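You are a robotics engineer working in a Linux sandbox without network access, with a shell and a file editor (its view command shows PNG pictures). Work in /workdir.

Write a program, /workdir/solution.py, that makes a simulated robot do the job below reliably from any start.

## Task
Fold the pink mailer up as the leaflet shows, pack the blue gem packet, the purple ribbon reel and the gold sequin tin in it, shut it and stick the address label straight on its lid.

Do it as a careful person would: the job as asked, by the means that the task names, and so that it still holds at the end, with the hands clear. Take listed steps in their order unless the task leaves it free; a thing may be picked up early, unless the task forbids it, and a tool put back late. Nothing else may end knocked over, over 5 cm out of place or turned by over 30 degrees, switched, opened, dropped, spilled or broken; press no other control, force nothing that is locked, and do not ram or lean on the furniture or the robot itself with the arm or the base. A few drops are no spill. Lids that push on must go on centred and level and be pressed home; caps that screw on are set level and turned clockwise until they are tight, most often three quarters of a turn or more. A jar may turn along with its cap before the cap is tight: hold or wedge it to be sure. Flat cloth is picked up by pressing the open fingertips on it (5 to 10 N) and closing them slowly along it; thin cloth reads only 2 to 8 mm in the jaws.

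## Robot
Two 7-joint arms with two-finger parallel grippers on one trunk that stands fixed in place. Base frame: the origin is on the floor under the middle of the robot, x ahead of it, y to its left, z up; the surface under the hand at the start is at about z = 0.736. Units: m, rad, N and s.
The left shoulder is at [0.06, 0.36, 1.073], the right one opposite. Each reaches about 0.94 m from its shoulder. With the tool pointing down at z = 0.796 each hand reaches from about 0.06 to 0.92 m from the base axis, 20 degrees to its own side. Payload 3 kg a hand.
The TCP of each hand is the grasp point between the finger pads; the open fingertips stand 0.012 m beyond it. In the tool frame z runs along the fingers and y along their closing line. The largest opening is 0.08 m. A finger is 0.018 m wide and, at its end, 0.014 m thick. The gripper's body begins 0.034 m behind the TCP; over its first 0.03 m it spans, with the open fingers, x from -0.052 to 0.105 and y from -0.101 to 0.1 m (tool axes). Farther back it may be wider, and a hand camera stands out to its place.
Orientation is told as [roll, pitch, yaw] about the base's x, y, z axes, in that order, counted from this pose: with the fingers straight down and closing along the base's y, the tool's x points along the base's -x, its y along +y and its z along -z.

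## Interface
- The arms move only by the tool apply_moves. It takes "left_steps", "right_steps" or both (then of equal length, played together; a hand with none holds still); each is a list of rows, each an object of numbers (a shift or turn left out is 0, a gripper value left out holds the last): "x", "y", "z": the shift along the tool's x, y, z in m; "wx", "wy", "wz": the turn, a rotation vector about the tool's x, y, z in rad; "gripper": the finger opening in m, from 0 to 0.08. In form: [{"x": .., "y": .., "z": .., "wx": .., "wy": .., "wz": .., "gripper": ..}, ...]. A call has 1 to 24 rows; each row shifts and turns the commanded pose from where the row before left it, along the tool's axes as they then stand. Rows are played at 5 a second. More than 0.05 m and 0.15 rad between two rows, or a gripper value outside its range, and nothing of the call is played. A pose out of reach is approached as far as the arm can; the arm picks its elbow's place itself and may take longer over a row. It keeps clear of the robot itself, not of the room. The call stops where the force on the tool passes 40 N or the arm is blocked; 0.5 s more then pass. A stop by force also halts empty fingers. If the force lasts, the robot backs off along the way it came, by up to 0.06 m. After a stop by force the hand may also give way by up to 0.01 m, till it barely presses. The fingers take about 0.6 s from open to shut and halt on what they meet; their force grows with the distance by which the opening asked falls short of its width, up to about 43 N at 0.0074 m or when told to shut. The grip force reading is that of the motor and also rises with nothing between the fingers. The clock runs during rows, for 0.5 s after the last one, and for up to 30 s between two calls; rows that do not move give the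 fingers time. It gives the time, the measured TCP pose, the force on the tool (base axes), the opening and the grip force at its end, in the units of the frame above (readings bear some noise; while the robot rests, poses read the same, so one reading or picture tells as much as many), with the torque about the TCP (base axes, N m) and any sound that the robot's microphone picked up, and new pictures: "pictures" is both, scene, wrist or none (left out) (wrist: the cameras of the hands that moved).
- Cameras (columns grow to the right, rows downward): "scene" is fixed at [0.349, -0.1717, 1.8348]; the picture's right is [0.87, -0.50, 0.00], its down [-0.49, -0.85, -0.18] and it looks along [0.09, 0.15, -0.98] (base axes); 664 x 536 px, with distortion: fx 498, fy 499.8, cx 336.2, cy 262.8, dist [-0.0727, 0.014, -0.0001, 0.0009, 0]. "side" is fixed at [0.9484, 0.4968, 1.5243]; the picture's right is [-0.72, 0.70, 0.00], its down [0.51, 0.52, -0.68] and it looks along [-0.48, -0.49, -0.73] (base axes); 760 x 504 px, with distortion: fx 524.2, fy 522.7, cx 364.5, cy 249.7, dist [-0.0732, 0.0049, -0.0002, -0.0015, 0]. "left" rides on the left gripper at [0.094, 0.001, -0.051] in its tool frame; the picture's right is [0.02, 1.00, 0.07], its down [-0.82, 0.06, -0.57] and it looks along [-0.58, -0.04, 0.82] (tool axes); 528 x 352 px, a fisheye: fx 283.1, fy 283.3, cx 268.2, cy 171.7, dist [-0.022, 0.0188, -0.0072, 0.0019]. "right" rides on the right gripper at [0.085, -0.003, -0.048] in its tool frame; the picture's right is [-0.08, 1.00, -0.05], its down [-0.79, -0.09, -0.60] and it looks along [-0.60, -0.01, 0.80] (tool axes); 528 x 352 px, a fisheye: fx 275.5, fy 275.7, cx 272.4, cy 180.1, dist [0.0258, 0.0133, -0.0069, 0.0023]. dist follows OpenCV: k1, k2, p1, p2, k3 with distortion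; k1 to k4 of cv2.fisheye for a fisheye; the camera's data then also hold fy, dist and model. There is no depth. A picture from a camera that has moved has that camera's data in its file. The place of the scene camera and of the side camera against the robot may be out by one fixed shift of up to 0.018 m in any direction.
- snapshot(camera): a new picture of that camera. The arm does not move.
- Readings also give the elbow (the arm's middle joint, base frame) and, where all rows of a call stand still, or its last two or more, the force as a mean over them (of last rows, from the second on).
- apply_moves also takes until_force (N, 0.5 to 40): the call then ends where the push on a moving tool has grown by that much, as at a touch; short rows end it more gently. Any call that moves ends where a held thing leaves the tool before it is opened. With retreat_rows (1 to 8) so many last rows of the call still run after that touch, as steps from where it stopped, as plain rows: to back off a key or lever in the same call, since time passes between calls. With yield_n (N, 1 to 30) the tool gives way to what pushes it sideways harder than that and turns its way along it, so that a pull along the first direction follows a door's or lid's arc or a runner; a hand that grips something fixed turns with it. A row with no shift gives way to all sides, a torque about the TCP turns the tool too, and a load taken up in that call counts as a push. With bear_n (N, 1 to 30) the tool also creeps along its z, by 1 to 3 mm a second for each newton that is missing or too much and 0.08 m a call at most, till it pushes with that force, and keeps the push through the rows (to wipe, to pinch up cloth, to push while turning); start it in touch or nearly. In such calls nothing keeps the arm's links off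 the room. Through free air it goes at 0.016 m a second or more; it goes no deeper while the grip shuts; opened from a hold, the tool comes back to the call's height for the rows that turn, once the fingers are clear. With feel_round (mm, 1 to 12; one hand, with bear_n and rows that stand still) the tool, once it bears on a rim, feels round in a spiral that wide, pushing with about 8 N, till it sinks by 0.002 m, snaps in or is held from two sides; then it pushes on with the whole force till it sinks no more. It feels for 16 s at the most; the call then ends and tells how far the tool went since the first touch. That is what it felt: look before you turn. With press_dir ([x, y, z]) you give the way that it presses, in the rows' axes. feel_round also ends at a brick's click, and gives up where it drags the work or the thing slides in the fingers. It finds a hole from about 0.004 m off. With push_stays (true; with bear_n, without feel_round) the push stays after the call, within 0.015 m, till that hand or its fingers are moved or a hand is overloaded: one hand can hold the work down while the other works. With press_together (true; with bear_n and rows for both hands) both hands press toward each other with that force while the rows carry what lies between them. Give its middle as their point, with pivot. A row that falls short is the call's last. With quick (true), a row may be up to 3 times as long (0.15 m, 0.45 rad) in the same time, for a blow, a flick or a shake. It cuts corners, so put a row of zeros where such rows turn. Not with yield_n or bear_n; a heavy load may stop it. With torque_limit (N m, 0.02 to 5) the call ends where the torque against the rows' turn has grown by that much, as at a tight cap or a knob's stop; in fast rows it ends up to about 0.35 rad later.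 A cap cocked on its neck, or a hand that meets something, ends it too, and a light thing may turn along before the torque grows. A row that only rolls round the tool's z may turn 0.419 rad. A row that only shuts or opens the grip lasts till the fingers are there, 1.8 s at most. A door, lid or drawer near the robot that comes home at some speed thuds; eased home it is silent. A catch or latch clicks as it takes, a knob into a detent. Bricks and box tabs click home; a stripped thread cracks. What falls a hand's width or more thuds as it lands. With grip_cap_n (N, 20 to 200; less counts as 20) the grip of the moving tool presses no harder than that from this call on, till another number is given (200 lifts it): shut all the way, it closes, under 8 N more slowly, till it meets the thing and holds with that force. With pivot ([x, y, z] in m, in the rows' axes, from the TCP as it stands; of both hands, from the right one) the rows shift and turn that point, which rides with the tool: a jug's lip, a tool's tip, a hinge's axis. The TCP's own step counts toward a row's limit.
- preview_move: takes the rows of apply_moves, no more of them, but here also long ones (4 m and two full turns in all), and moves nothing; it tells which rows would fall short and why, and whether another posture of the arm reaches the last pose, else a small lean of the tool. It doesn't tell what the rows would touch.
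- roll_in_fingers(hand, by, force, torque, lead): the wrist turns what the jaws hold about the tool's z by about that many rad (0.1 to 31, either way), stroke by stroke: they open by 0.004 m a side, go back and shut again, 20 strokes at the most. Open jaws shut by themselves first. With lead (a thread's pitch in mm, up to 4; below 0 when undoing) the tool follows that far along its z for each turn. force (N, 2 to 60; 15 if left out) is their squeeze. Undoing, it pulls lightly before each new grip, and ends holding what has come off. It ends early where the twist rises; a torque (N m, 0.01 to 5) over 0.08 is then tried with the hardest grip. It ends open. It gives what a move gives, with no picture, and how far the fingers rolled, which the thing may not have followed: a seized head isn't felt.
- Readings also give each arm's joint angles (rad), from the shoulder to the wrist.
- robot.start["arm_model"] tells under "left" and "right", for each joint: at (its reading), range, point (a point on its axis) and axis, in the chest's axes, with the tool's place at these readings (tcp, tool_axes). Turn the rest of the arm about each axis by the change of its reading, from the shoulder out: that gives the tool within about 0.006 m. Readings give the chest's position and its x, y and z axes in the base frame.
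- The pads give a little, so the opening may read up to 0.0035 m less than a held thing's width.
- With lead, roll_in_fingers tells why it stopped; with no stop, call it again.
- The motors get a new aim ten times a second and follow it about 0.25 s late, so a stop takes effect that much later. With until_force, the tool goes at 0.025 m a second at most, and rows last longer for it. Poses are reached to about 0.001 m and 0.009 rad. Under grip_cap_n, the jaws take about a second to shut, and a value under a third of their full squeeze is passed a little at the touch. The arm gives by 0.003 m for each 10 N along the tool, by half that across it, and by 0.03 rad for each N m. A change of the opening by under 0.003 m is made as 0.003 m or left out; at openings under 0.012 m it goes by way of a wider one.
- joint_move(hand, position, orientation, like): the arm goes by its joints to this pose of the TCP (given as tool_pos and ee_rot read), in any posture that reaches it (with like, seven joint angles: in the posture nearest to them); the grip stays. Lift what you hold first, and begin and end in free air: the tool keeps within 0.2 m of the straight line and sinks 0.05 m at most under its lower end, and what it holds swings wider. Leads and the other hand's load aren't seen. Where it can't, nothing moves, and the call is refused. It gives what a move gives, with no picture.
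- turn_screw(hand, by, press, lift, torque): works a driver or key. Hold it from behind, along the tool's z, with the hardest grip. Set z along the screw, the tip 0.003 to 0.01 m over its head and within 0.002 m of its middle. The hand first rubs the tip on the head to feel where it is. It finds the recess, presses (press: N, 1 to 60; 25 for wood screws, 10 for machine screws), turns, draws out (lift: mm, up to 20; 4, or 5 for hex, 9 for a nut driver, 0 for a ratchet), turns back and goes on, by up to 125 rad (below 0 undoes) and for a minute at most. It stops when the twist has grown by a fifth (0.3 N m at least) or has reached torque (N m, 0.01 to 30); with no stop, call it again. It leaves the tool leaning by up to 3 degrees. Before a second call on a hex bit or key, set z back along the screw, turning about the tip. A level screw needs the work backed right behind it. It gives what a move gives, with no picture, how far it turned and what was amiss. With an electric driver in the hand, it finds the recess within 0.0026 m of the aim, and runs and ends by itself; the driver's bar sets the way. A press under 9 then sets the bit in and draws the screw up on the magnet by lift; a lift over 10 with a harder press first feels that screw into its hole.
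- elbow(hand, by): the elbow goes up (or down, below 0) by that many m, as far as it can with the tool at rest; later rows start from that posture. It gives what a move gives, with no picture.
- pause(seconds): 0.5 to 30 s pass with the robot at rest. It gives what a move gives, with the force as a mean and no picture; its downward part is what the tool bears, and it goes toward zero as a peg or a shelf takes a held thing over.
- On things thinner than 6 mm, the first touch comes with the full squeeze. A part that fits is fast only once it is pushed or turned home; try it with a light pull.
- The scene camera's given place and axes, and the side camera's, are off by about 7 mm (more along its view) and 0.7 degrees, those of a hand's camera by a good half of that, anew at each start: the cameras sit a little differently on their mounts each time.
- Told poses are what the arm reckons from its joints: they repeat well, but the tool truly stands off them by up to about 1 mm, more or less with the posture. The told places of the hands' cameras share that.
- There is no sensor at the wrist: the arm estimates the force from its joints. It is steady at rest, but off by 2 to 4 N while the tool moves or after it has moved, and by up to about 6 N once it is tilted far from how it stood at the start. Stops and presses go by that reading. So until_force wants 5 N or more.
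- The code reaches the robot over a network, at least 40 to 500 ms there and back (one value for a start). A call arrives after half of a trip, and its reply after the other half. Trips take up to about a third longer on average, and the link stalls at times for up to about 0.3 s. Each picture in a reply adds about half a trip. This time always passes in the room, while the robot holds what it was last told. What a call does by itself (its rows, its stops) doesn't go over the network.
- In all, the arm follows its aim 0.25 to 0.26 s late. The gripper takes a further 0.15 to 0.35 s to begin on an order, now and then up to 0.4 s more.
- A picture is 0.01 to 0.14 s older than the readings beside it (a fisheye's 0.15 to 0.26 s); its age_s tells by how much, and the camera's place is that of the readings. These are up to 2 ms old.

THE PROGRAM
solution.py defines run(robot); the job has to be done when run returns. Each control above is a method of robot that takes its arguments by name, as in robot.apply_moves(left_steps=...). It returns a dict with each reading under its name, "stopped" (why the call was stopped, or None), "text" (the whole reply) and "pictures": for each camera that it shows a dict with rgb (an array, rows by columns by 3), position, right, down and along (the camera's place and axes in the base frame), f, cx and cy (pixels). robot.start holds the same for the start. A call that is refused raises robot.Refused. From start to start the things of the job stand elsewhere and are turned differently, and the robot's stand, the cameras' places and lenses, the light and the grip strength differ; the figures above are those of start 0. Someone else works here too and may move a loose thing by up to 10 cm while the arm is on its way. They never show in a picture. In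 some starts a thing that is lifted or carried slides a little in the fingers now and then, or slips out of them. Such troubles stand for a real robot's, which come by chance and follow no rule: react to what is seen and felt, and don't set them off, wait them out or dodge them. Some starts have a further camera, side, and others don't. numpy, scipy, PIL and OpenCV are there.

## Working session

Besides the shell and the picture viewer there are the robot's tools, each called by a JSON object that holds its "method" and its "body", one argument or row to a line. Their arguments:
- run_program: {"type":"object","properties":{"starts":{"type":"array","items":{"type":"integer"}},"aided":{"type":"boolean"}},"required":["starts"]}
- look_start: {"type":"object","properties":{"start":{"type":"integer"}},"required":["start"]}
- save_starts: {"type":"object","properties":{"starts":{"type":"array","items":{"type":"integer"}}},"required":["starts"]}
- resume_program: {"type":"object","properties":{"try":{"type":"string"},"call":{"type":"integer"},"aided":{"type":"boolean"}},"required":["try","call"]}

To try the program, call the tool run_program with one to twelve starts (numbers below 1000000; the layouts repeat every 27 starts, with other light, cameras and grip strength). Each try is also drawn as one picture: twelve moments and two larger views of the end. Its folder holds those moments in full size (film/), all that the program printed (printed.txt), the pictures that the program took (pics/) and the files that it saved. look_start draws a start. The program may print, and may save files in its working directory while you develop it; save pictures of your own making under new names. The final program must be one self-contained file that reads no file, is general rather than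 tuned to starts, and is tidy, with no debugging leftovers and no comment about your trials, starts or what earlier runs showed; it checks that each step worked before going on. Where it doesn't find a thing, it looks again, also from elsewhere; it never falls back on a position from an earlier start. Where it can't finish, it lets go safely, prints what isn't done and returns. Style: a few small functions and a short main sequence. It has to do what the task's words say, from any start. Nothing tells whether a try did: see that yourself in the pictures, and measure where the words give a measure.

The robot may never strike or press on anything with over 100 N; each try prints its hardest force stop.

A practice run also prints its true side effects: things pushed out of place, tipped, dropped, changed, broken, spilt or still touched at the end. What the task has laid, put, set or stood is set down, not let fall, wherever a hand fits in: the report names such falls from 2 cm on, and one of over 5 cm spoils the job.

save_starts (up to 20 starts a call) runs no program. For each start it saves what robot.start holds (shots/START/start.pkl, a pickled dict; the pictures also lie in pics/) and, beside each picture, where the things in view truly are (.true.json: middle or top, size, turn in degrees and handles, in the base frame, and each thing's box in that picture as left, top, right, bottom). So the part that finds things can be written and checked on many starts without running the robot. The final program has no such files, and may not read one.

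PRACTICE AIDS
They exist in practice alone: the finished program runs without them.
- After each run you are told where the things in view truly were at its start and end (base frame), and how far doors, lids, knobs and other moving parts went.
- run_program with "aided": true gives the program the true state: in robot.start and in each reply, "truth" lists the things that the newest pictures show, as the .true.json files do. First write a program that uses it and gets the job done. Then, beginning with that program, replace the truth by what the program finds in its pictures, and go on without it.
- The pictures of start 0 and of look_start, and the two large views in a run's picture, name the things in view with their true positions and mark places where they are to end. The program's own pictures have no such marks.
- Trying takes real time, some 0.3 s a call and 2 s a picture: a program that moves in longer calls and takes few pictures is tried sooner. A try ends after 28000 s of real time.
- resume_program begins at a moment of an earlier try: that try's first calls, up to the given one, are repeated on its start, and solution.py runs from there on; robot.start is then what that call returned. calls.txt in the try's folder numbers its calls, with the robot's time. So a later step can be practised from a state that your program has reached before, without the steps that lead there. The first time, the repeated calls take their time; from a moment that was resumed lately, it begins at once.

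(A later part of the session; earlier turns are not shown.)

```bash
cd /workdir && cat src/fold.py src/main.py
```

```text
def back(R, g=0):
    """The tip of the finger back that faces -x."""
    return 0, -(14 + g / 2) * np.sign(R[0, 1]), 12


def hold(a, hand, f, R, pt, g=0, z=3, force=22, slant=0):
    """Press on the card at the origin of f and keep pressing."""
    move(a, hand, [f.at(0, 0, z + h, R, pt, g) for h in (110, 50, 27, 15, 9, 7, 6)])
    a.touch(hand)
    press(a, hand, force, f.M @ turn(Y, slant) @ -Z)


def press(a, hand, force, way=-Z, shift=0):
    p, R = a.aim[hand]
    move(a, hand, [(p + shift,)] * 5, 2, bear_n=force, push_stays=True, press_dir=(R.T @ way).tolist())


def lift_hands(a, f):
    a.go(**{h: (a.aim[h][0] + max(0, 130 - f.of(a.aim[h])[2]) / 1000 * Z,) for h in HANDS})


def pry(a, hand, f, L, R=FRONT, g=0, slide=0):
    """Lift a flat flap of length L, whose crease is the y axis of f, with the back of a finger on its edge."""
    def at(x, z, y=0):
        return f.at(x, y, z, turn(Y, -2) @ R, back(R, g), g)

    def arc(t):
        x, z = polar(L - np.interp(t, (0, 10, 45), (3, 4.5, 5)), t)
        return at(x - extra, floor + z)
    move(a, hand, [at(L + 10, 110, slide), at(L + 10, 50, slide)])
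    move(a, hand, [at(L - 6, z) for z in (30, 18, 12, 10, 9)])
    a.touch(hand)
    floor, extra = f.of(a.pose(hand), back(R, g))[2] - 3.1, 0
    move(a, hand, at(L - 6, floor + 7))
    for lift in (30, 45):
        move(a, hand, [at(L + 6, floor + 7), at(L + 6, floor), at(L + 3, floor)], 3)
        move(a, hand, arc(0), 1.5, pushing=True)
        while f.of(a.pose(hand))[0] - f.of(a.aim[hand])[0] < 1.2 and extra < 4:
            extra += 1
            move(a, hand, arc(0), pushing=True)
        move(a, hand, [arc(t) for t in range(0, lift + 1, 5)], 2.5, pushing=True); D(a, 'pry%.1f e%d' % (floor, extra))
    move(a, hand, [at(L + 12, floor + 15), at(L + 12, floor + 15, slide)], 8); D(a)


def fold(a, hand, f, L, top, R=FRONT, g=0, seconds=15):
    """Push a lifted flap over and hold it there, so that it springs back to about three fifths of that angle."""
    def at(x, z, lean=-2):
        return f.at(x, 0, z, turn(Y, lean) @ R, back(R, g), g)

    def arc(t):
        x, z = np.add(polar(L - np.interp(t, (45, 90), (5, 12)), t), polar(1.5, t - 90))
        return at(x, z + 1.5, np.interp(t, (40, 80), (-2, 15 - g / 8)))
    move(a, hand, [at(L + 12, z) for z in (15, 8, 4, 2, 2)])
    move(a, hand, [arc(t) for t in range(2, 40, 3)], 3)
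    move(a, hand, [arc(t) for t in (*np.linspace(40, top, 22), top)], pushing=True); D(a, 'fold', hand)
    wait(a, seconds)
    move(a, hand, [arc(t) for t in np.linspace(top, 70, 8)] + [at(L, 60), at(L, 130)]); D(a, '>')


def front_wall(a, m):
    f = m.frame
    with suppress(Bumped):
        hold(a, "left", f.sub(-42, 37, 98), turn(Y, 42) @ DOWN, HEEL, 70)
        if m.angles["front"] < 20:
            pry(a, "right", f.sub(-35, -51.5, -90), 60.5, axes(-Z, Y), 56, 90)
        fold(a, "right", f.sub(55, -48.5, -90), 60.5, 162, axes(-Z, Y), 56)
    lift_hands(a, f)
    m.locate(*HANDS, bent={"front": 92, "left front ear": -30, "right front ear": -30})
    return m.angles["front"] > 80


def front_ear(a, hand, s):
    def at(t, z=26, out=0):
        x, y = np.add(polar(36, t), polar(1.5 + abs(polar(9, t)[0]), t - 90))
        return s.at(85 + x, y - 51.5 - out, z, turn(Y, 15) @ FRONT, back(FRONT), 0)
    move(a, hand, [at(-65, z, 22) for z in (110, 60, 40, 30, 26)])
    move(a, hand, [at(t) for t in np.linspace(-65, 60, 18)])
    move(a, hand, [at(t) for t in np.linspace(60, 158, 14)] + [at(158)]); D(a, 'sweep')
    wait(a, 15)
    move(a, hand, [at(t) for t in np.linspace(158, 65, 8)] + [at(65, 130)]); D(a, '>')


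def ears(a, m, hand):
    s, rear, front = m.frame.side(hand), hand + " back ear", hand + " front ear"
    with suppress(Bumped):
        hold(a, OTHER[hand], s.sub(-65, 180), turn(Y, -15) @ FRONT, back(FRONT))
        if m.angles[rear] < 35:
            pry(a, hand, s.sub(85, 76), 47)
        if m.angles[rear] < 65:
            fold(a, hand, s.sub(84, 76), 47, 151)
        if m.angles[front] < 65:
            front_ear(a, hand, s)
    lift_hands(a, s)
    m.locate(*HANDS, bent={rear: 90, front: 90})
    return min(m.angles[rear], m.angles[front]) >= 65


def back_wall(a, m):
    def at(t, g=None, out=0):
        y, z = np.add(polar(42, t), polar(38, t + 90))
        return f.at(85, 51.5 + y - t / 7, 1.5 + z, turn(X, min(t + first, last)) @ FRONT, (0, 0, out), g)
    f = m.frame
    s = f.side("left")
    reach = np.hypot(*(f.P(85, 200, 0) - SHOULDER["right"])[:2])
    first, last = np.interp(reach, (0.72, 0.8), (-40, -22)), np.interp(reach, (0.62, 0.72), (10, 24))
    hold(a, "left", s.sub(125, 0), turn(Y, 40) @ DOWN, HEEL, 66, force=24)
    start = max(0, m.angles["back"])
    if start < 10:
        pry(a, "right", f.sub(153, 22), 63)
        m.angles["right inner"] = 11
        rise(a, "right", 90)
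    move(a, "right", [f.at(85, 90 - 1.2 * start, 100 + start, FRONT, g=40)] + [at(start, 40, out) for out in (40, 15, 4, 0)])
    if jaws(a, "right", 0, 20) > 1.5:
        move(a, "right", [at(t) for t in np.linspace(start, max(56, start), 15)], pushing=True)
        move(a, "right", [at(t) for t in np.linspace(max(56, start), 90, 22)], pushing=True); D(a, 'up', 'right')
        move(a, "left", s.at(160, 0, 60, turn(Y, 40) @ DOWN))
        s = m.locate("left", bent={"back": 85}).side("left")
        hold(a, "left", s.sub(85, 25 + polar(59, m.angles["back"])[0]), turn(Y, 18) @ turn(X, 14) @ FRONT, back(FRONT, 66), 80, 60, 18); D(a, 'hold')
    jaws(a, "right", 30)
    move(a, "right", (a.aim["right"][0] - 0.06 * a.aim["right"][1][:, 2],))
    for _ in range(5):
        f = m.locate("right", bent={"back": m.angles["back"]})
        off = m.angles["back"] - 88
        if abs(off) < 2:
            return True
        if abs(off) > 15:
            break
        press(a, "left", 18, shift=f.M @ Y * off * 0.0012); D(a, 'trim')
    rise(a, "left")
    m.locate(*HANDS, bent={"back": 50})


def side_wall(a, m, hand):
    def lift(t, g=None, out=0):
        x, z = polar(np.interp(t, (0, 30), (68, 65)), t)
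        return s.at(88.2 + x, -18, 1.5 + z, turn(Y, -t / 7) @ FRONT, (0, 0, 42 + out), g)
    s, y = m.frame.side(hand), 26 if hand == "right" else -22
    outer, top, inner = (f"{hand} {part}" for part in ("outer", "top", "inner"))
    if m.angles[outer] + m.angles[top] + m.angles[inner] < 8:
        pry(a, hand, s.sub(153, y), 63)
    move(a, hand, s.at(245, y, 50, FRONT, g=0))
    fold(a, hand, s.sub(153, y), 63, 140, seconds=1)
    move(a, hand, [lift(0, 70, out) for out in (70, 30, 10, 0)])
    if jaws(a, hand, 0, 20) > 1.5:
        move(a, hand, [lift(t) for t in np.linspace(0, 85, 24)], pushing=True); D(a, 'up w%.1f' % a.width(hand), hand)
        wait(a, 8)
        move(a, hand, [lift(t) for t in np.linspace(85, 55, 6)], pushing=True)
    jaws(a, hand, 60); D(a, 'rest')
    rise(a, hand)
    m.locate(hand, bent={outer: 50, inner: 42})
    return m.angles[outer] > 25 and m.angles[inner] > 20


def roll_in(a, m, hand):
    def at(x, z, g=52, lean=15):
        return s.at(x, -12, z, turn(Y, lean) @ FRONT, (0, -g / 2, 12), g)
    s = m.frame.side(hand)
    move(a, hand, [at(230, 130), at(230, 72)], 30)
    move(a, hand, [at(128, 72), at(118, 55)], 5)
    move(a, hand, at(90, 53), 3); D(a, 'in')
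    move(a, hand, at(90, 24), 2, pushing=True); D(a, 'down', hand)
    for g, lean in ((42, 8), (32, 0), (24, 0), (17, 0), (11, 0)):
        move(a, hand, at(90, 26, g, lean)[:2], 3, pushing=True)
        jaws(a, hand, g, 20)
    move(a, hand, at(90, 18, 11, 0), 1, pushing=True)
    if not lock(a, hand, s):
        raise Unfinished(f"the {hand} wall's tab doesn't go into its slot")
    jaws(a, hand, 40)
    a.go(**{h: (a.aim[h][0] + 0.07 * Z,) for h in HANDS})
    m.fix(*(f"{hand} {part}" for part in ("outer", "top", "inner", "front ear", "back ear")))
    m.angles.update(front=89, back=89)
    m.locate(*HANDS)


def lock(a, hand, s):
    """Press the squeezed wall down with the palm and ease the jaws, until its tab drops into the slot."""
    def bear(*stages):
        for force, g in stages:
            move(a, hand, [(None,)] * 2 + [(None, None, g)] * 5, bear_n=force)
            sounds.append(a.last.get("heard"))
    sounds = []
    bear((15, None), (25, None))
    for attempt in range(6):
        bear((9, None))
        jaws(a, hand, 0, 20)
        sounds.append(a.last.get("heard"))
        if not attempt:
            rise(a, OTHER[hand], 30)
        bear((25, None), (25, 0.013), (25, 0.013)); D(a, 'z%.1f' % s.of(a.pose(hand))[2])
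        if any(sounds) or s.of(a.pose(hand))[2] < 17.5:
            return True


def anchor(a, m, hand):
    hold(a, hand, m.frame.side(hand).sub(76, -22), turn(Y, 5) @ FRONT, back(FRONT, 80), 80, 64, 24); D(a, 'anchor')


def brace(a, m, hand):
    """Hold the box down by the front end of a side wall, clear of the lid's sweep."""
    hold(a, hand, m.frame.side(hand).sub(84, -30), turn(Y, 24) @ OUT, (-9, -47, 12), 80, 66.5, 22, 12)
    m.locate(OTHER[hand])


def wing(a, m, hand):
    def at(t, z=122, over=0):
        x, y = np.add(polar(40, t), polar(1.5 + abs(polar(9, t)[0]), t - 90))
        return s.at(77 + x, 53 - y + over, z, turn(X, np.interp(t, (45, 120), (0, 18))) @ turn(Y, 28) @ FRONT, back(FRONT, 80), 80)
    s = m.frame.side(hand)
    move(a, hand, [s.at(170, 40, 200, turn(Y, 28) @ FRONT, back(FRONT, 80), 80), at(-12, 170), at(-12, 135), at(-12)])
    move(a, hand, [at(t) for t in np.linspace(-12, 70, 14)])
    move(a, hand, [at(t) for t in np.linspace(70, 150, 14)] + [at(150)])
    move(a, hand, at(150, over=12), 3); D(a, 'wing')
    wait(a, 15)
    move(a, hand, [at(t) for t in np.linspace(150, 65, 10)] + [at(65, 200)]); D(a, '>')
    m.locate(hand, bent={hand + " wing": 92})
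    return m.angles[hand + " wing"] > 80


def corner(lid, tuck=0, r=0):
    """y and z of the point r along the tuck flap."""
    z, y = np.add(polar(99.5, lid), polar(r, lid + tuck))
    return 52 - y, 62.7 + z


def crease_tuck(a, m):
    def at(t, g=None, r=24):
        return f.at(35, *corner(-25 * t, 85 * t, r), turn(X, 60 * t) @ OUT, TIP, g)
    f = m.frame
    move(a, "right", [f.at(150, 0, 260, OUT, g=50), at(0, 50, 90), at(0, 50, 40), at(0, 50)])
    jaws(a, "right", 0, 30)
    move(a, "right", [at(t) for t in np.linspace(0, 1, 20)], pushing=True); D(a, 'bent')
    wait(a, 15)
    move(a, "right", f.at(35, *corner(0, 50, 24), turn(X, 50) @ OUT), 5, pushing=True)
    jaws(a, "right", 56); D(a, '>')
    move(a, "right", f.at(35, *corner(0, 50, 90), turn(X, 50) @ OUT), 20)
    m.locate("right", bent={"tuck": 47, "lid": -3})
    return m.angles["tuck"] > 30


def swing_lid(a, m):
    """Take the corner of lid and tuck flap between the fingers and lead the flap in behind the front wall."""
    def at(lid, tuck):
        y, z = corner(lid)
        slope = np.tan(np.radians(180 - lid - tuck))
        deep = (43 - 1.5 / np.cos(np.radians(lid))) / (np.tan(np.radians(lid)) + slope)
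        return f.at(36, y - deep * slope + 21, z - deep, OUT, TIP, 44)
    f = m.frame
    move(a, "right", [f.at(36, 10, 260, OUT, g=28), f.at(36, 52, 225, OUT), f.at(36, 52, 205, OUT)])
    move(a, "right", f.at(36, 52, 168, OUT), 3, pushing=True); D(a, 'over')
    move(a, "right", [f.at(36, 66 - g / 2, 168, OUT, g=g) for g in (32, 36, 40, 44, 44)], pushing=True)
    move(a, "right", [f.at(36, 44, 156, OUT), at(0, 110), at(10, 112)], 3, pushing=True); D(a)
    for way in ([(20, 113), (28, 114), (35, 114)], [(44, 115), (52, 115), (56, 115), (60, 115), (64, 112)],
                [(70, 107), (76, 102), (82, 97), (86, 94), (88, 92)]):
        move(a, "right", [at(*w) for w in way], 3, pushing=True); D(a, '', 'right')
    for _ in range(2):
        move(a, "right", [(None,)] * 6, bear_n=17); D(a, 'press')
    rise(a, "right")
    m.locate("right", bent={"lid": 91, "tuck": 89})
    return m.angles["back"] + m.angles["lid"] > 174


def label_grip(table, l):
    """The frame in which the label l is pinched; it is turned towards the robot if the feeder is far away."""
    reach = np.linalg.norm((table.label.P(-210, -25, 0) - SHOULDER["right"])[:2])
    return l.sub(-10, -25, np.interp(reach, (0.72, 0.8), (0, 38)))


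def take_label(a, table):
    """Pinch the overhanging end of the label from its left side and peel it off the feeder."""
    l, R = table.locate_label(), turn(Y, -55) @ FRONT
    grip = label_grip(table, l)
    move(a, "right", [grip.at(-30, 0, 60, R, g=40), grip.at(-30, 0, 22, R)])
    move(a, "right", grip.at(0, 0, 0, R), 5)
    for g in (20, 8, 0):
        jaws(a, "right", g, 30)
    move(a, "right", grip.at(0, 0, 60, R), 3); D(a, 'w%.2f' % a.width('right'))
    return fit_label(table.eyes.shoot(right=(None,)), l)[1] < 0.5


def stick_label(a, table, l):
    """Lay the label on the lid, pin it with one finger, draw the other off its glue and dab it down."""
    def pin(z, g):
        return grip.at(22, 0, z, turn(Y, 5) @ FRONT, (0, -g / 2, 12), g)
    grip, R = label_grip(table, l), turn(Y, -27) @ FRONT
    move(a, "right", [grip.at(29, 0, 90, R), grip.at(29, 0, 45, R)], 30)
    move(a, "right", [grip.at(29, 0, 33, R), grip.at(20, 0, 26, R), grip.at(11, 0, 14, R)], 2)
    move(a, "right", [grip.at(11, 0, 14, R, (0, g / 2, 12), g) for g in (4, 8, 12, 16, 20, 24, 24, 24)])
    move(a, "right", pin(7, 24), 2)
    a.touch("right")
    z = l.of(a.pose("right"), (0, -12, 12))[2]
    for gs in ([24] * 3, range(27, 43, 3), range(45, 61, 3)):
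        move(a, "right", [pin(z - 3, g) for g in gs], pushing=True)
    rise(a, "right", 20)
    jaws(a, "right", 0)
    for y in (-25, -8, 8, 25):
        move(a, "right", [l.at(x, y, z + h, FRONT) for x in (13, -13) for h in (6, 6, 2, 0, -2, -4, -5, -5, -5, 6)], 30, pushing=True)
    rise(a, "right")


def fold_up(a, table, m):
    make_room(a, table, m)
    S(a, 'F')
    insist(front_wall, a, m)
    for hand in ("right", "left"):
        S(a, 'ears ' + hand[0])
        insist(ears, a, m, hand)
    S(a, 'B')
    insist(back_wall, a, m)
    for hand in ("right", "left"):
        S(a, 'side ' + hand[0])
        insist(side_wall, a, m, hand)
        S(a, 'roll ' + hand[0])
        roll_in(a, m, hand)
        anchor(a, m, hand)
        m.locate(OTHER[hand])
    rise(a, "left")
    m.fix("front", "back")
    m.loose.add("lid")
    m.locate(*HANDS)


def pack_all(a, table, m):
    for name in FINDERS:
        S(a, name[:3])
        insist(pack, a, table, m, name)


def shut(a, table, m):
    S(a, 'wing l')
    brace(a, m, "right")
    insist(wing, a, m, "left")
    rise(a, "right")
    m.locate(*HANDS)
    S(a, 'wing r')
    brace(a, m, "left")
    insist(wing, a, m, "right")
    S(a, 'tuck')
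    insist(crease_tuck, a, m)
    S(a, 'shut')
    if not swing_lid(a, m):
        raise Unfinished("the lid doesn't stay down")
    rise(a, "left")
    m.fix("left wing", "right wing", "tuck")
    m.locate(*HANDS)


def label(a, table, m):
    S(a, 'label')
    home(a, m.frame.O[1], *HANDS)
    insist(take_label, a, table)
    stick_label(a, table, Frame(m.frame.P(20, 0, 62.5), m.frame.M))
    f = m.locate(*HANDS)
    shots = table.eyes.shoot(left=f.at(-300, 0, 240, FRONT), right=f.at(20, -10, 170, FRONT))[1:]
    l = find_label(shots, f.P(20, 0, 0), (50, 60), 1, 63, (box(-45, 45, -48, 48), -0.8))
    if not l or fit_label(shots, l)[1] < 0.5:
        raise Unfinished("the label isn't to be seen on the lid")


def let_go(a):
    """Set down what is carried, open the jaws and take the hands away."""
    for hand in HANDS:
        if a.last[hand + "_gripper_force"] > 10 and a.width(hand) > 30:
            a.touch(hand, 200)
        jaws(a, hand, min(80, a.width(hand) + 25))
    for hand in HANDS:
        rise(a, hand, max(0, 1.02 - a.aim[hand][0][2]) * 1000)
    home(a, 0.05, *HANDS)


def run(robot):
    a = Arms(robot)
    eyes = Eyes(a)
    jobs = {"folding the mailer": fold_up, "packing it": pack_all, "shutting it": shut, "labelling it": label}
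    try:
        S(a, 'survey')
        shots, frame = survey(a, eyes)
        home(a, 0.05, *HANDS)
        table, m = Table(eyes, shots, frame.O[2]), Mailer(eyes, frame)
        S(a, 'room')
        for name in list(jobs):
            jobs[name](a, table, m)
            del jobs[name]
    except (Unfinished, robot.Refused) as trouble:
        print(f"Not done: {', '.join(jobs)}; {trouble}.")
    let_go(a)
```

```bash
cd /workdir && cat src/see.py src/find.py
```

```text
def box(x0, x1, y0, y1):
    return [(x0, y0), (x1, y0), (x1, y1), (x0, y1)]


def mirrored(half):
    return half + [(-x, y) for x, y in half[::-1]]


def blank():
    """The panels of the flat mailer in mm: parent, a point of the crease, the crease's direction, outline."""
    ear = [(85, 54.5), (132.5, 54.5), (132.5, 94.7), (108, 109), (85, 110.3)]
    wing = [(77, 116), (90, 118), (103, 125), (118, 140), (131, 163), (130, 187), (77, 206)]
    panels = {"base": (None, (0, 0), X, box(-88.2, 88.2, -51.5, 51.5)),
              "front": ("base", (0, -51.5), -X, mirrored([(6, -102), (12, -112.3), (85, -112.3), (85, -51.5)])),
              "back": ("base", (0, 51.5), X, box(-85, 85, 51.5, 112.7)),
              "lid": ("back", (0, 112.7), X, box(-77, 77, 112.7, 212.2)),
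              "tuck": ("lid", (0, 212.2), X, mirrored([(73, 212.2), (72.5, 250), (67, 261), (57, 267.4)]))}
    for hand, s in zip(HANDS, (-1, 1)):
        for name, parent, outline in (("front ear", "front", [(x, -y) for x, y in ear]), ("back ear", "back", ear), ("wing", "lid", wing),
                                      ("outer", "base", box(88.2, 149.3, -52.8, 52.8)),
                                      ("top", hand + " outer", box(149.3, 156.1, -49, 49)),
                                      ("inner", hand + " top", [(156.1, -48.6), (215.5, -46), (215.5, 46), (156.1, 48.6)])):
            panels[f"{hand} {name}"] = parent, (s * outline[0][0], 0), -s * Y, [(s * x, y) for x, y in outline]
    return panels


def rim(outline, pitch=6):
    """Points along an outline, clear of its corners, with their outward normals."""
    corners = np.float32(outline)
    sense = np.sign(cv2.contourArea(corners, True))
    rows = []
    for p, q in zip(corners, np.roll(corners, -1, 0)):
        along = unit(q - p)
        for t in np.linspace(0, 1, 2 + int(np.linalg.norm(q - p) / pitch))[1:-1]:
            rows.append([(*(p + t * (q - p)), 0, 1), (sense * along[1], -sense * along[0], 0, 0)])
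    return np.array(rows)


PINK = np.float32((0.25, 0.095))
BLUR = 0.4
PANELS = blank()
OUTLINES = [rim(p[3]) for p in PANELS.values()]
CORNERS = [np.array([(*np.add(p, t * np.subtract(q, p)), 0, 1) for p, q in zip(o, o[1:] + o[:1]) for t in np.arange(4) / 4])
           for *_, o in PANELS.values()]


def placed(frame, angles):
    """For each panel, the matrix that takes its middle plane from the flat blank to the base frame."""
    T = {None: np.c_[frame.M / 1000, frame.P(0, 0, 1.5)]}
    for name, (parent, (x, y), axis, _) in PANELS.items():
        A, R = T[parent][:, :3], cv2.Rodrigues(axis * np.radians(angles.get(name, 0)))[0]
        T[name] = np.c_[A @ R, T[parent][:, 3] + (A - A @ R) @ (x, y, 0)]
    return np.array([T[name] for name in PANELS])


def sample(image, px):
    px = np.float32(px)
    return cv2.remap(image, px[..., 0], px[..., 1], cv2.INTER_LINEAR)


def chroma(rgb):
    """Red and blue against green, as logarithms."""
    log = np.log(rgb + 8)
    return log[..., 0::2] - log[..., 1:2]


class Shot:
    """A picture of a hand's camera, with its colours balanced and its place corrected."""

    def __init__(self, eyes, hand, told, pose, opening):
        self.eyes, self.hand, self.told, self.pose = eyes, hand, told, pose
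        rows, columns = np.indices(told["rgb"].shape[:2])
        self.free = np.float32(np.hypot(columns - told["cx"], rows - told["cy"]) < told["f"])
        for s in (-1, 1):
            finger = [(x, s * (opening / 2 + y), z) for x in (-13, 13) for y, z in ((-4, 15), (19, 15), (45, -20), (45, -45), (-4, -45))]
            cv2.fillConvexPoly(self.free, cv2.convexHull(np.int32(project(told, pose[0] + np.dot(finger, pose[1].T) / 1000))), 0)
        self.free = cv2.erode(self.free, np.ones((15, 15)))
        self.balance()

    def balance(self):
        self.rgb = cv2.GaussianBlur(np.float32(self.told["rgb"] * self.eyes.gain[self.hand]), (0, 0), 0.7)
        self.chroma = chroma(self.rgb)
        self.pink = self.chroma.sum(2) / PINK.sum()

    def camera(self, mount=None):
        mount = self.eyes.mount[self.hand] if mount is None else mount
        R = self.pose[1]
        tilt = cv2.Rodrigues(R @ np.radians(mount[3:]))[0]
        return dict(self.told, position=self.told["position"] + R @ mount[:3] / 1000, **{k: tilt @ self.told[k] for k in ("right", "down", "along")})


def from_above(shots, image, f, half, pitch):
    """What each shot shows on the plane of f, as a map whose columns run along its x, and how far it shows it."""
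    x, y = np.meshgrid(*(np.arange(-h, h + pitch / 2, pitch) for h in half))
    pts = f.O + (x[..., None] * f.M[:, 0] + y[..., None] * f.M[:, 1]) / 1000
    pxs = [project(s.camera(), pts) for s in shots]
    return np.array([sample(image(s), px) for s, px in zip(shots, pxs)]), np.array([sample(s.free, px) > 0.99 for s, px in zip(shots, pxs)]), pts


def blend(maps, shown):
    shown = shown.reshape(shown.shape + (1,) * (maps.ndim - 3))
    return np.float32((maps * shown).sum(0) / np.maximum(shown.sum(0), 1))


def best_match(picture, pts, pitch, parts, yaws):
    """The place and turn at which a pattern of weighted outlines, each painted over those before, fits a map best."""
    r = int(max(np.linalg.norm(o, axis=1).max() for o, _ in parts) / pitch) + 1
    picture = np.pad(picture, r)
    found = []
    for yaw in yaws:
        pattern = np.zeros((2 * r + 1, 2 * r + 1), np.float32)
        for outline, weight in parts:
            cv2.fillPoly(pattern, [np.int32(16 * (np.dot(outline, turn(Z, yaw)[:2, :2].T) / pitch + r))], weight, shift=4)
        _, score, _, (column, row) = cv2.minMaxLoc(cv2.matchTemplate(picture, pattern / abs(pattern).sum(), cv2.TM_CCORR))
        found.append((score, Frame(pts[row, column], turn(Z, yaw))))
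    return max(found, key=lambda f: f[0])


def find_steps(image, px, normals, reach):
    """Where the image falls most steeply along each normal, with its values before and after."""
    t = np.arange(-reach - 3, reach + 3.1, 0.5)
    profile = sample(image, px[:, None] + t[:, None] * normals[:, None])
    fall = -gaussian_filter1d(profile, 2, axis=1, order=1)
    i, rows = 6 + (fall * np.exp(-(t / reach / 2) ** 2))[:, 6:-6].argmax(1), np.arange(len(px))
    before, peak, after = (fall[rows, i + k] for k in (-1, 0, 1))
    shift = t[i] + np.clip((after - before) / np.maximum(2 * peak - before - after, 1e-9), -1, 1) / 4
    return px + shift[:, None] * normals, profile[rows, i - 6], profile[rows, i + 6]


def silhouette(cam, T, scale=1):
    mask = np.zeros([int(n * scale) for n in cam["rgb"].shape[:2]], np.uint8)
    px = np.int32(16 * ((project(cam, np.vstack([c @ t.T for c, t in zip(CORNERS, T)])) + 0.5) * scale - 0.5))
    for polygon in np.split(px, np.cumsum([len(c) for c in CORNERS])[:-1]):
        cv2.fillPoly(mask, [polygon], 1, shift=4)
    return mask


def card_edges(shot, T, reach):
    """Points of the model's silhouette, paired with where the pink ends in the picture; also the share that was found."""
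    cam = shot.camera()
    panel = np.repeat(np.arange(len(T)), [len(o) for o in OUTLINES])
    flat, outward = np.vstack(OUTLINES).transpose(1, 0, 2)
    p, out, face = np.einsum("nij,nj->ni", T[panel], flat), np.einsum("nij,nj->ni", T[panel], outward), T[panel, :, 2]
    sight = (cam["position"] - p) / np.linalg.norm(cam["position"] - p, axis=1)[:, None]
    facing = (face * sight).sum(1) * 1000
    flat[:, 2] = 0.8 * np.sign(facing)
    p = p + flat[:, 2:3] * face
    px = project(cam, p)
    normals = (project(cam, p + np.cross(out, face) * 1000) - px)[:, ::-1] * (1, -1)
    normals *= (np.sign((normals * (project(cam, p + out) - px)).sum(1)) / (np.linalg.norm(normals, axis=1) + 1e-9))[:, None]
    probes = px[:, None] + np.array([-4, -2, 2.5, 4, 6])[:, None] * normals[:, None]
    inside = sample(silhouette(cam, T), probes) > 0
    seen = (inside == (1, 1, 0, 0, 0)).all(1) & (sample(shot.free, probes) > 0.99).all(1) & (abs(facing) > 0.1)
    edge, before, after = find_steps(np.minimum(shot.pink, 1.3), px, normals, reach)
    ok = seen & (before > 0.6) & (after < 0.5) & (before - after > 0.45)
    return (panel[ok], flat[ok], edge[ok], normals[ok]), seen.sum()


def edge_errors(cam, T, edges):
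    panel, flat, edge, normals = edges
    return ((project(cam, np.einsum("nij,nj->ni", T[panel], flat)) - edge) * normals).sum(1) + BLUR


def solve(errors, spread):
    """The small changes, in units of their spread, that best remove the errors, of which some may be wild."""
    def residuals(v):
        e = errors(v * spread)
        return np.r_[np.sign(e) * np.sqrt(np.log1p((e / 0.7) ** 2)), 1.5 * v]
    return least_squares(residuals, np.zeros(len(spread)), method="lm", diff_step=1e-4, ftol=1e-4).x * spread


class Mailer:
    """The mailer's place and the angles of its creases, kept up to date from pictures."""

    def __init__(self, eyes, frame):
        self.eyes, self.frame = eyes, frame
        self.angles = dict.fromkeys(PANELS, 0.0)
        self.loose = set()

    def locate(self, *hands, bent=()):
        """Look at the mailer anew; bent holds the creases just worked on, with the angles that they should have."""
        self.loose.update(bent)
        expected = self.frame, dict(self.angles, **dict(bent))
        for view, reach in ((BOX_VIEW, 24), (FRONT_VIEW, 120), (HIGH_VIEW, 120)):
            shots = self.eyes.view(expected[0].O, view, hands)
            state = search(shots, expected, list(bent), reach)
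            (self.frame, self.angles), share = fit(shots, state, {c: 6 if c in bent else 2.5 for c in sorted(self.loose)})
            if share > 0.5:
                return self.frame
        raise Unfinished("the mailer isn't to be seen as it should be")

    def fix(self, *creases):
        self.loose.difference_update(creases)
        self.angles.update(dict.fromkeys(creases, 90.0))


def changed(state, shift=(0, 0, 0), creases=(), by=()):
    frame, angles = state
    return frame.sub(*shift), {**angles, **{c: angles[c] + d for c, d in zip(creases, by)}}


def search(shots, state, creases, reach):
    """Coarse fit: shift, turn and bend the model by turns, so that it covers the pink in the pictures."""
    def cover(state):
        T = placed(*state)
        return sum((silhouette(s.camera(), T, 0.5) * w).sum() for s, w in zip(shots, weights)) - 0.3 * sum(abs(state[1][c] - meant[c]) for c in creases)
    weights = [cv2.resize(s.free * np.interp(s.pink, (0.4, 0.7), (-0.5, 1)), None, fx=0.5, fy=0.5, interpolation=cv2.INTER_AREA) for s in shots]
    meant = state[1]
    for size, bends in ((reach, [0]), (reach / 2, range(-120, 61, 10)), (12, range(-120, 121, 10)), (6, range(-9, 10, 3))):
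        for way in np.diag([size, size, size / 3]):
            state = max((changed(state, t * way) for t in np.linspace(-1, 1, 9)), key=cover)
        for c in creases:
            state = max((changed(state, creases=[c], by=[d]) for d in bends if d == 0 or -45 < state[1][c] + d < 150), key=cover)
    return state


def fit(shots, state, play):
    """Fine fit of the model's silhouette to the edges of the pink; also gives the share of it that then lies on them."""
    def bent(v):
        return changed(state, v[:3], play, v[3:])

    def errors(v):
        T = placed(*bent(v))
        return np.concatenate([edge_errors(s.camera(), T, e) for s, (e, _) in zip(shots, edges)])
    change = np.zeros(3 + len(play))
    for reach in (10, 5, 3):
        edges = [card_edges(s, placed(*bent(change)), reach) for s in shots]
        change = solve(errors, np.r_[10, 10, 4, list(play.values())])
    return bent(change), (abs(errors(change)) < 1.5).sum() / max(40, sum(n for _, n in edges))


def find_borders(shots, z):
    """Frames on the table's near edge and on the foot of the leaflet: the long steps in colour on which the views agree."""
    maps, shown, pts = from_above(shots, tones, Frame((0.64, 0, z), np.eye(3)), (420, 600), 4)
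    shown = minimum_filter(shown & (maps[..., 1:].sum(3) < 0.9 * PINK.sum()), (1, 5, 5))
    step = np.linalg.norm(gaussian_filter(maps, (0, 1.5, 1, 0), order=(0, 0, 1, 0)), axis=3)
    step, near = blend(np.log(np.clip(step / 0.03, 0.5, 5)), shown), pts[0, :, 0] < 0.62
    return (best_match(step[:, near], pts[:, near], 4, [(box(-1, 1, -450, 450), 1)], np.arange(-15, 15.1, 0.5))[1],
            best_match(step[:, ~near], pts[:, ~near], 4, [(box(-35, -25, -210, 210), -0.3), (box(-2, 2, -210, 210), 1)], range(-30, 31))[1])


def tones(shot):
    return np.dstack([np.log(shot.rgb + 8).mean(2), 1.5 * shot.chroma])


class Thing(Frame):
    """A thing on the table, to be gripped across its y axis unless it is round."""

    def __init__(self, centre, yaw, width, round):
        super().__init__(centre, turn(Z, yaw))
        self.width, self.round = width, round


def find_packet(shots, centre, half, pitch):
    """The largest patch that is blue both at the packet's foot and at its top."""
    blue = np.inf
    for z in (0, 0.016):
        maps, shown, pts = from_above(shots, lambda s: s.chroma[..., 1] - s.chroma[..., 0], Frame(centre + z * Z, np.eye(3)), half, pitch)
        blue = np.minimum(blue, grey_closing(blend(maps, shown), 14 // pitch))
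    patches = cv2.findContours(np.uint8(blue > max(0.3, 0.4 * blue.max())), cv2.RETR_EXTERNAL, cv2.CHAIN_APPROX_NONE)[0]
    patches = [p for p in patches if 700 < cv2.contourArea(p) * pitch**2 < 5000]
    if patches:
        (column, row), size, yaw = cv2.minAreaRect(max(patches, key=lambda p: blue[tuple(np.int32(p.mean((0, 1))[::-1]))]))
        return Thing(pts[0, 0] + np.array([column * pitch, row * pitch, -16]) / 1000, yaw + 90 * (size[0] < size[1]), min(size) * pitch + 2, False)


def find_disc(shots, centre, half, pitch, gold):
    """The best circle at the height of the tin's and the reel's tops, among those with, or without, a gold rim."""
    maps, shown, pts = from_above(shots, tones, Frame(centre + 0.016 * Z, np.eye(3)), half, pitch)
    dy, dx = (gaussian_filter(maps, (0, 1, 1, 0), order=(0, k, 1 - k, 0)) for k in (1, 0))
    lie = np.stack([(dx * dx - dy * dy).sum(3), 2 * (dx * dy).sum(3)], 3) / ((dx * dx + dy * dy).sum(3, keepdims=True) + 0.03**2)
    lie, blue = blend(lie, minimum_filter(shown, (1, 5, 5))), blend(maps[..., 2], shown)
    y, x = np.mgrid[-32:33:pitch, -32:33:pitch]

    def around(image, radius, weight=1):
        ring = np.exp(-(np.hypot(x, y) - radius) ** 2 / 3)
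        return cv2.filter2D(image, -1, ring * weight / ring.sum(), borderType=cv2.BORDER_CONSTANT)
    circle = np.max([sum(around(lie[..., k], r, f(2 * np.arctan2(y, x))) for k, f in enumerate((np.cos, np.sin))) for r in np.arange(17.5, 29, 1.5)], 0)
    circle *= (around(blue, 22) < -0.3) == gold
    best = np.unravel_index(circle.argmax(), circle.shape)
    if circle[best] > 0.64:
        return Thing(pts[best] - 0.016 * Z, 0, 50, True)


FINDERS = {"gem packet": find_packet, "ribbon reel": partial(find_disc, gold=False), "sequin tin": partial(find_disc, gold=True)}
LABEL, FEEDER = box(-28, 28, -35, 35), box(-60, 60, -11, 107)


def find_label(shots, centre, half, pitch, height=75, ground=(FEEDER, -0.35)):
    """The white label on its darker ground, at that height over the table."""
    maps, shown, pts = from_above(shots, lambda s: np.log(s.rgb[..., 1] + 8), Frame(centre + height / 1000 * Z, np.eye(3)), half, 2 * pitch)
    light = blend(np.clip(grey_closing(maps, (1, 4 // pitch, 4 // pitch)) - np.median(maps[shown]), -0.7, 0.4), shown)
    score, l = best_match(light, pts, 2 * pitch, [ground, (LABEL, 1)], range(0, 360, 4))
    if score > 0.08:
        return l


def fit_label(shots, l):
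    """Fit the label's outline to where its white ends; gives its frame and the share of the outline that fits."""
    def pixels(shot, v, pts):
        return project(shot.camera(), l.P(*v[:3]) + pts @ (l.M @ turn(Z, v[3])).T / 1000)

    def edges(shot):
        px = pixels(shot, change, flat)
        normals = (pixels(shot, change, flat + np.cross(Z, outward)) - px)[:, ::-1] * (-1, 1)
        normals /= np.linalg.norm(normals, axis=1)[:, None]
        edge, before, after = find_steps(grey_closing(shot.rgb[..., 1], 9), px, normals, reach)
        ok = before > 1.15 * after
        return flat[ok], edge[ok], normals[ok]

    def errors(v):
        return np.concatenate([((pixels(s, v, p) - edge) * normals).sum(1) for s, (p, edge, normals) in zip(shots, found)])
    flat, outward = rim(LABEL, 3).transpose(1, 0, 2)[..., :3]
    change = np.zeros(4)
    for reach in (8, 3):
        found = [edges(s) for s in shots]
        change = solve(errors, np.array([10, 10, 2, 10]))
    return Frame(l.P(*change[:3]), l.M @ turn(Z, change[3])), (abs(errors(change)) < 1.5).sum() / len(flat) / len(shots)
```

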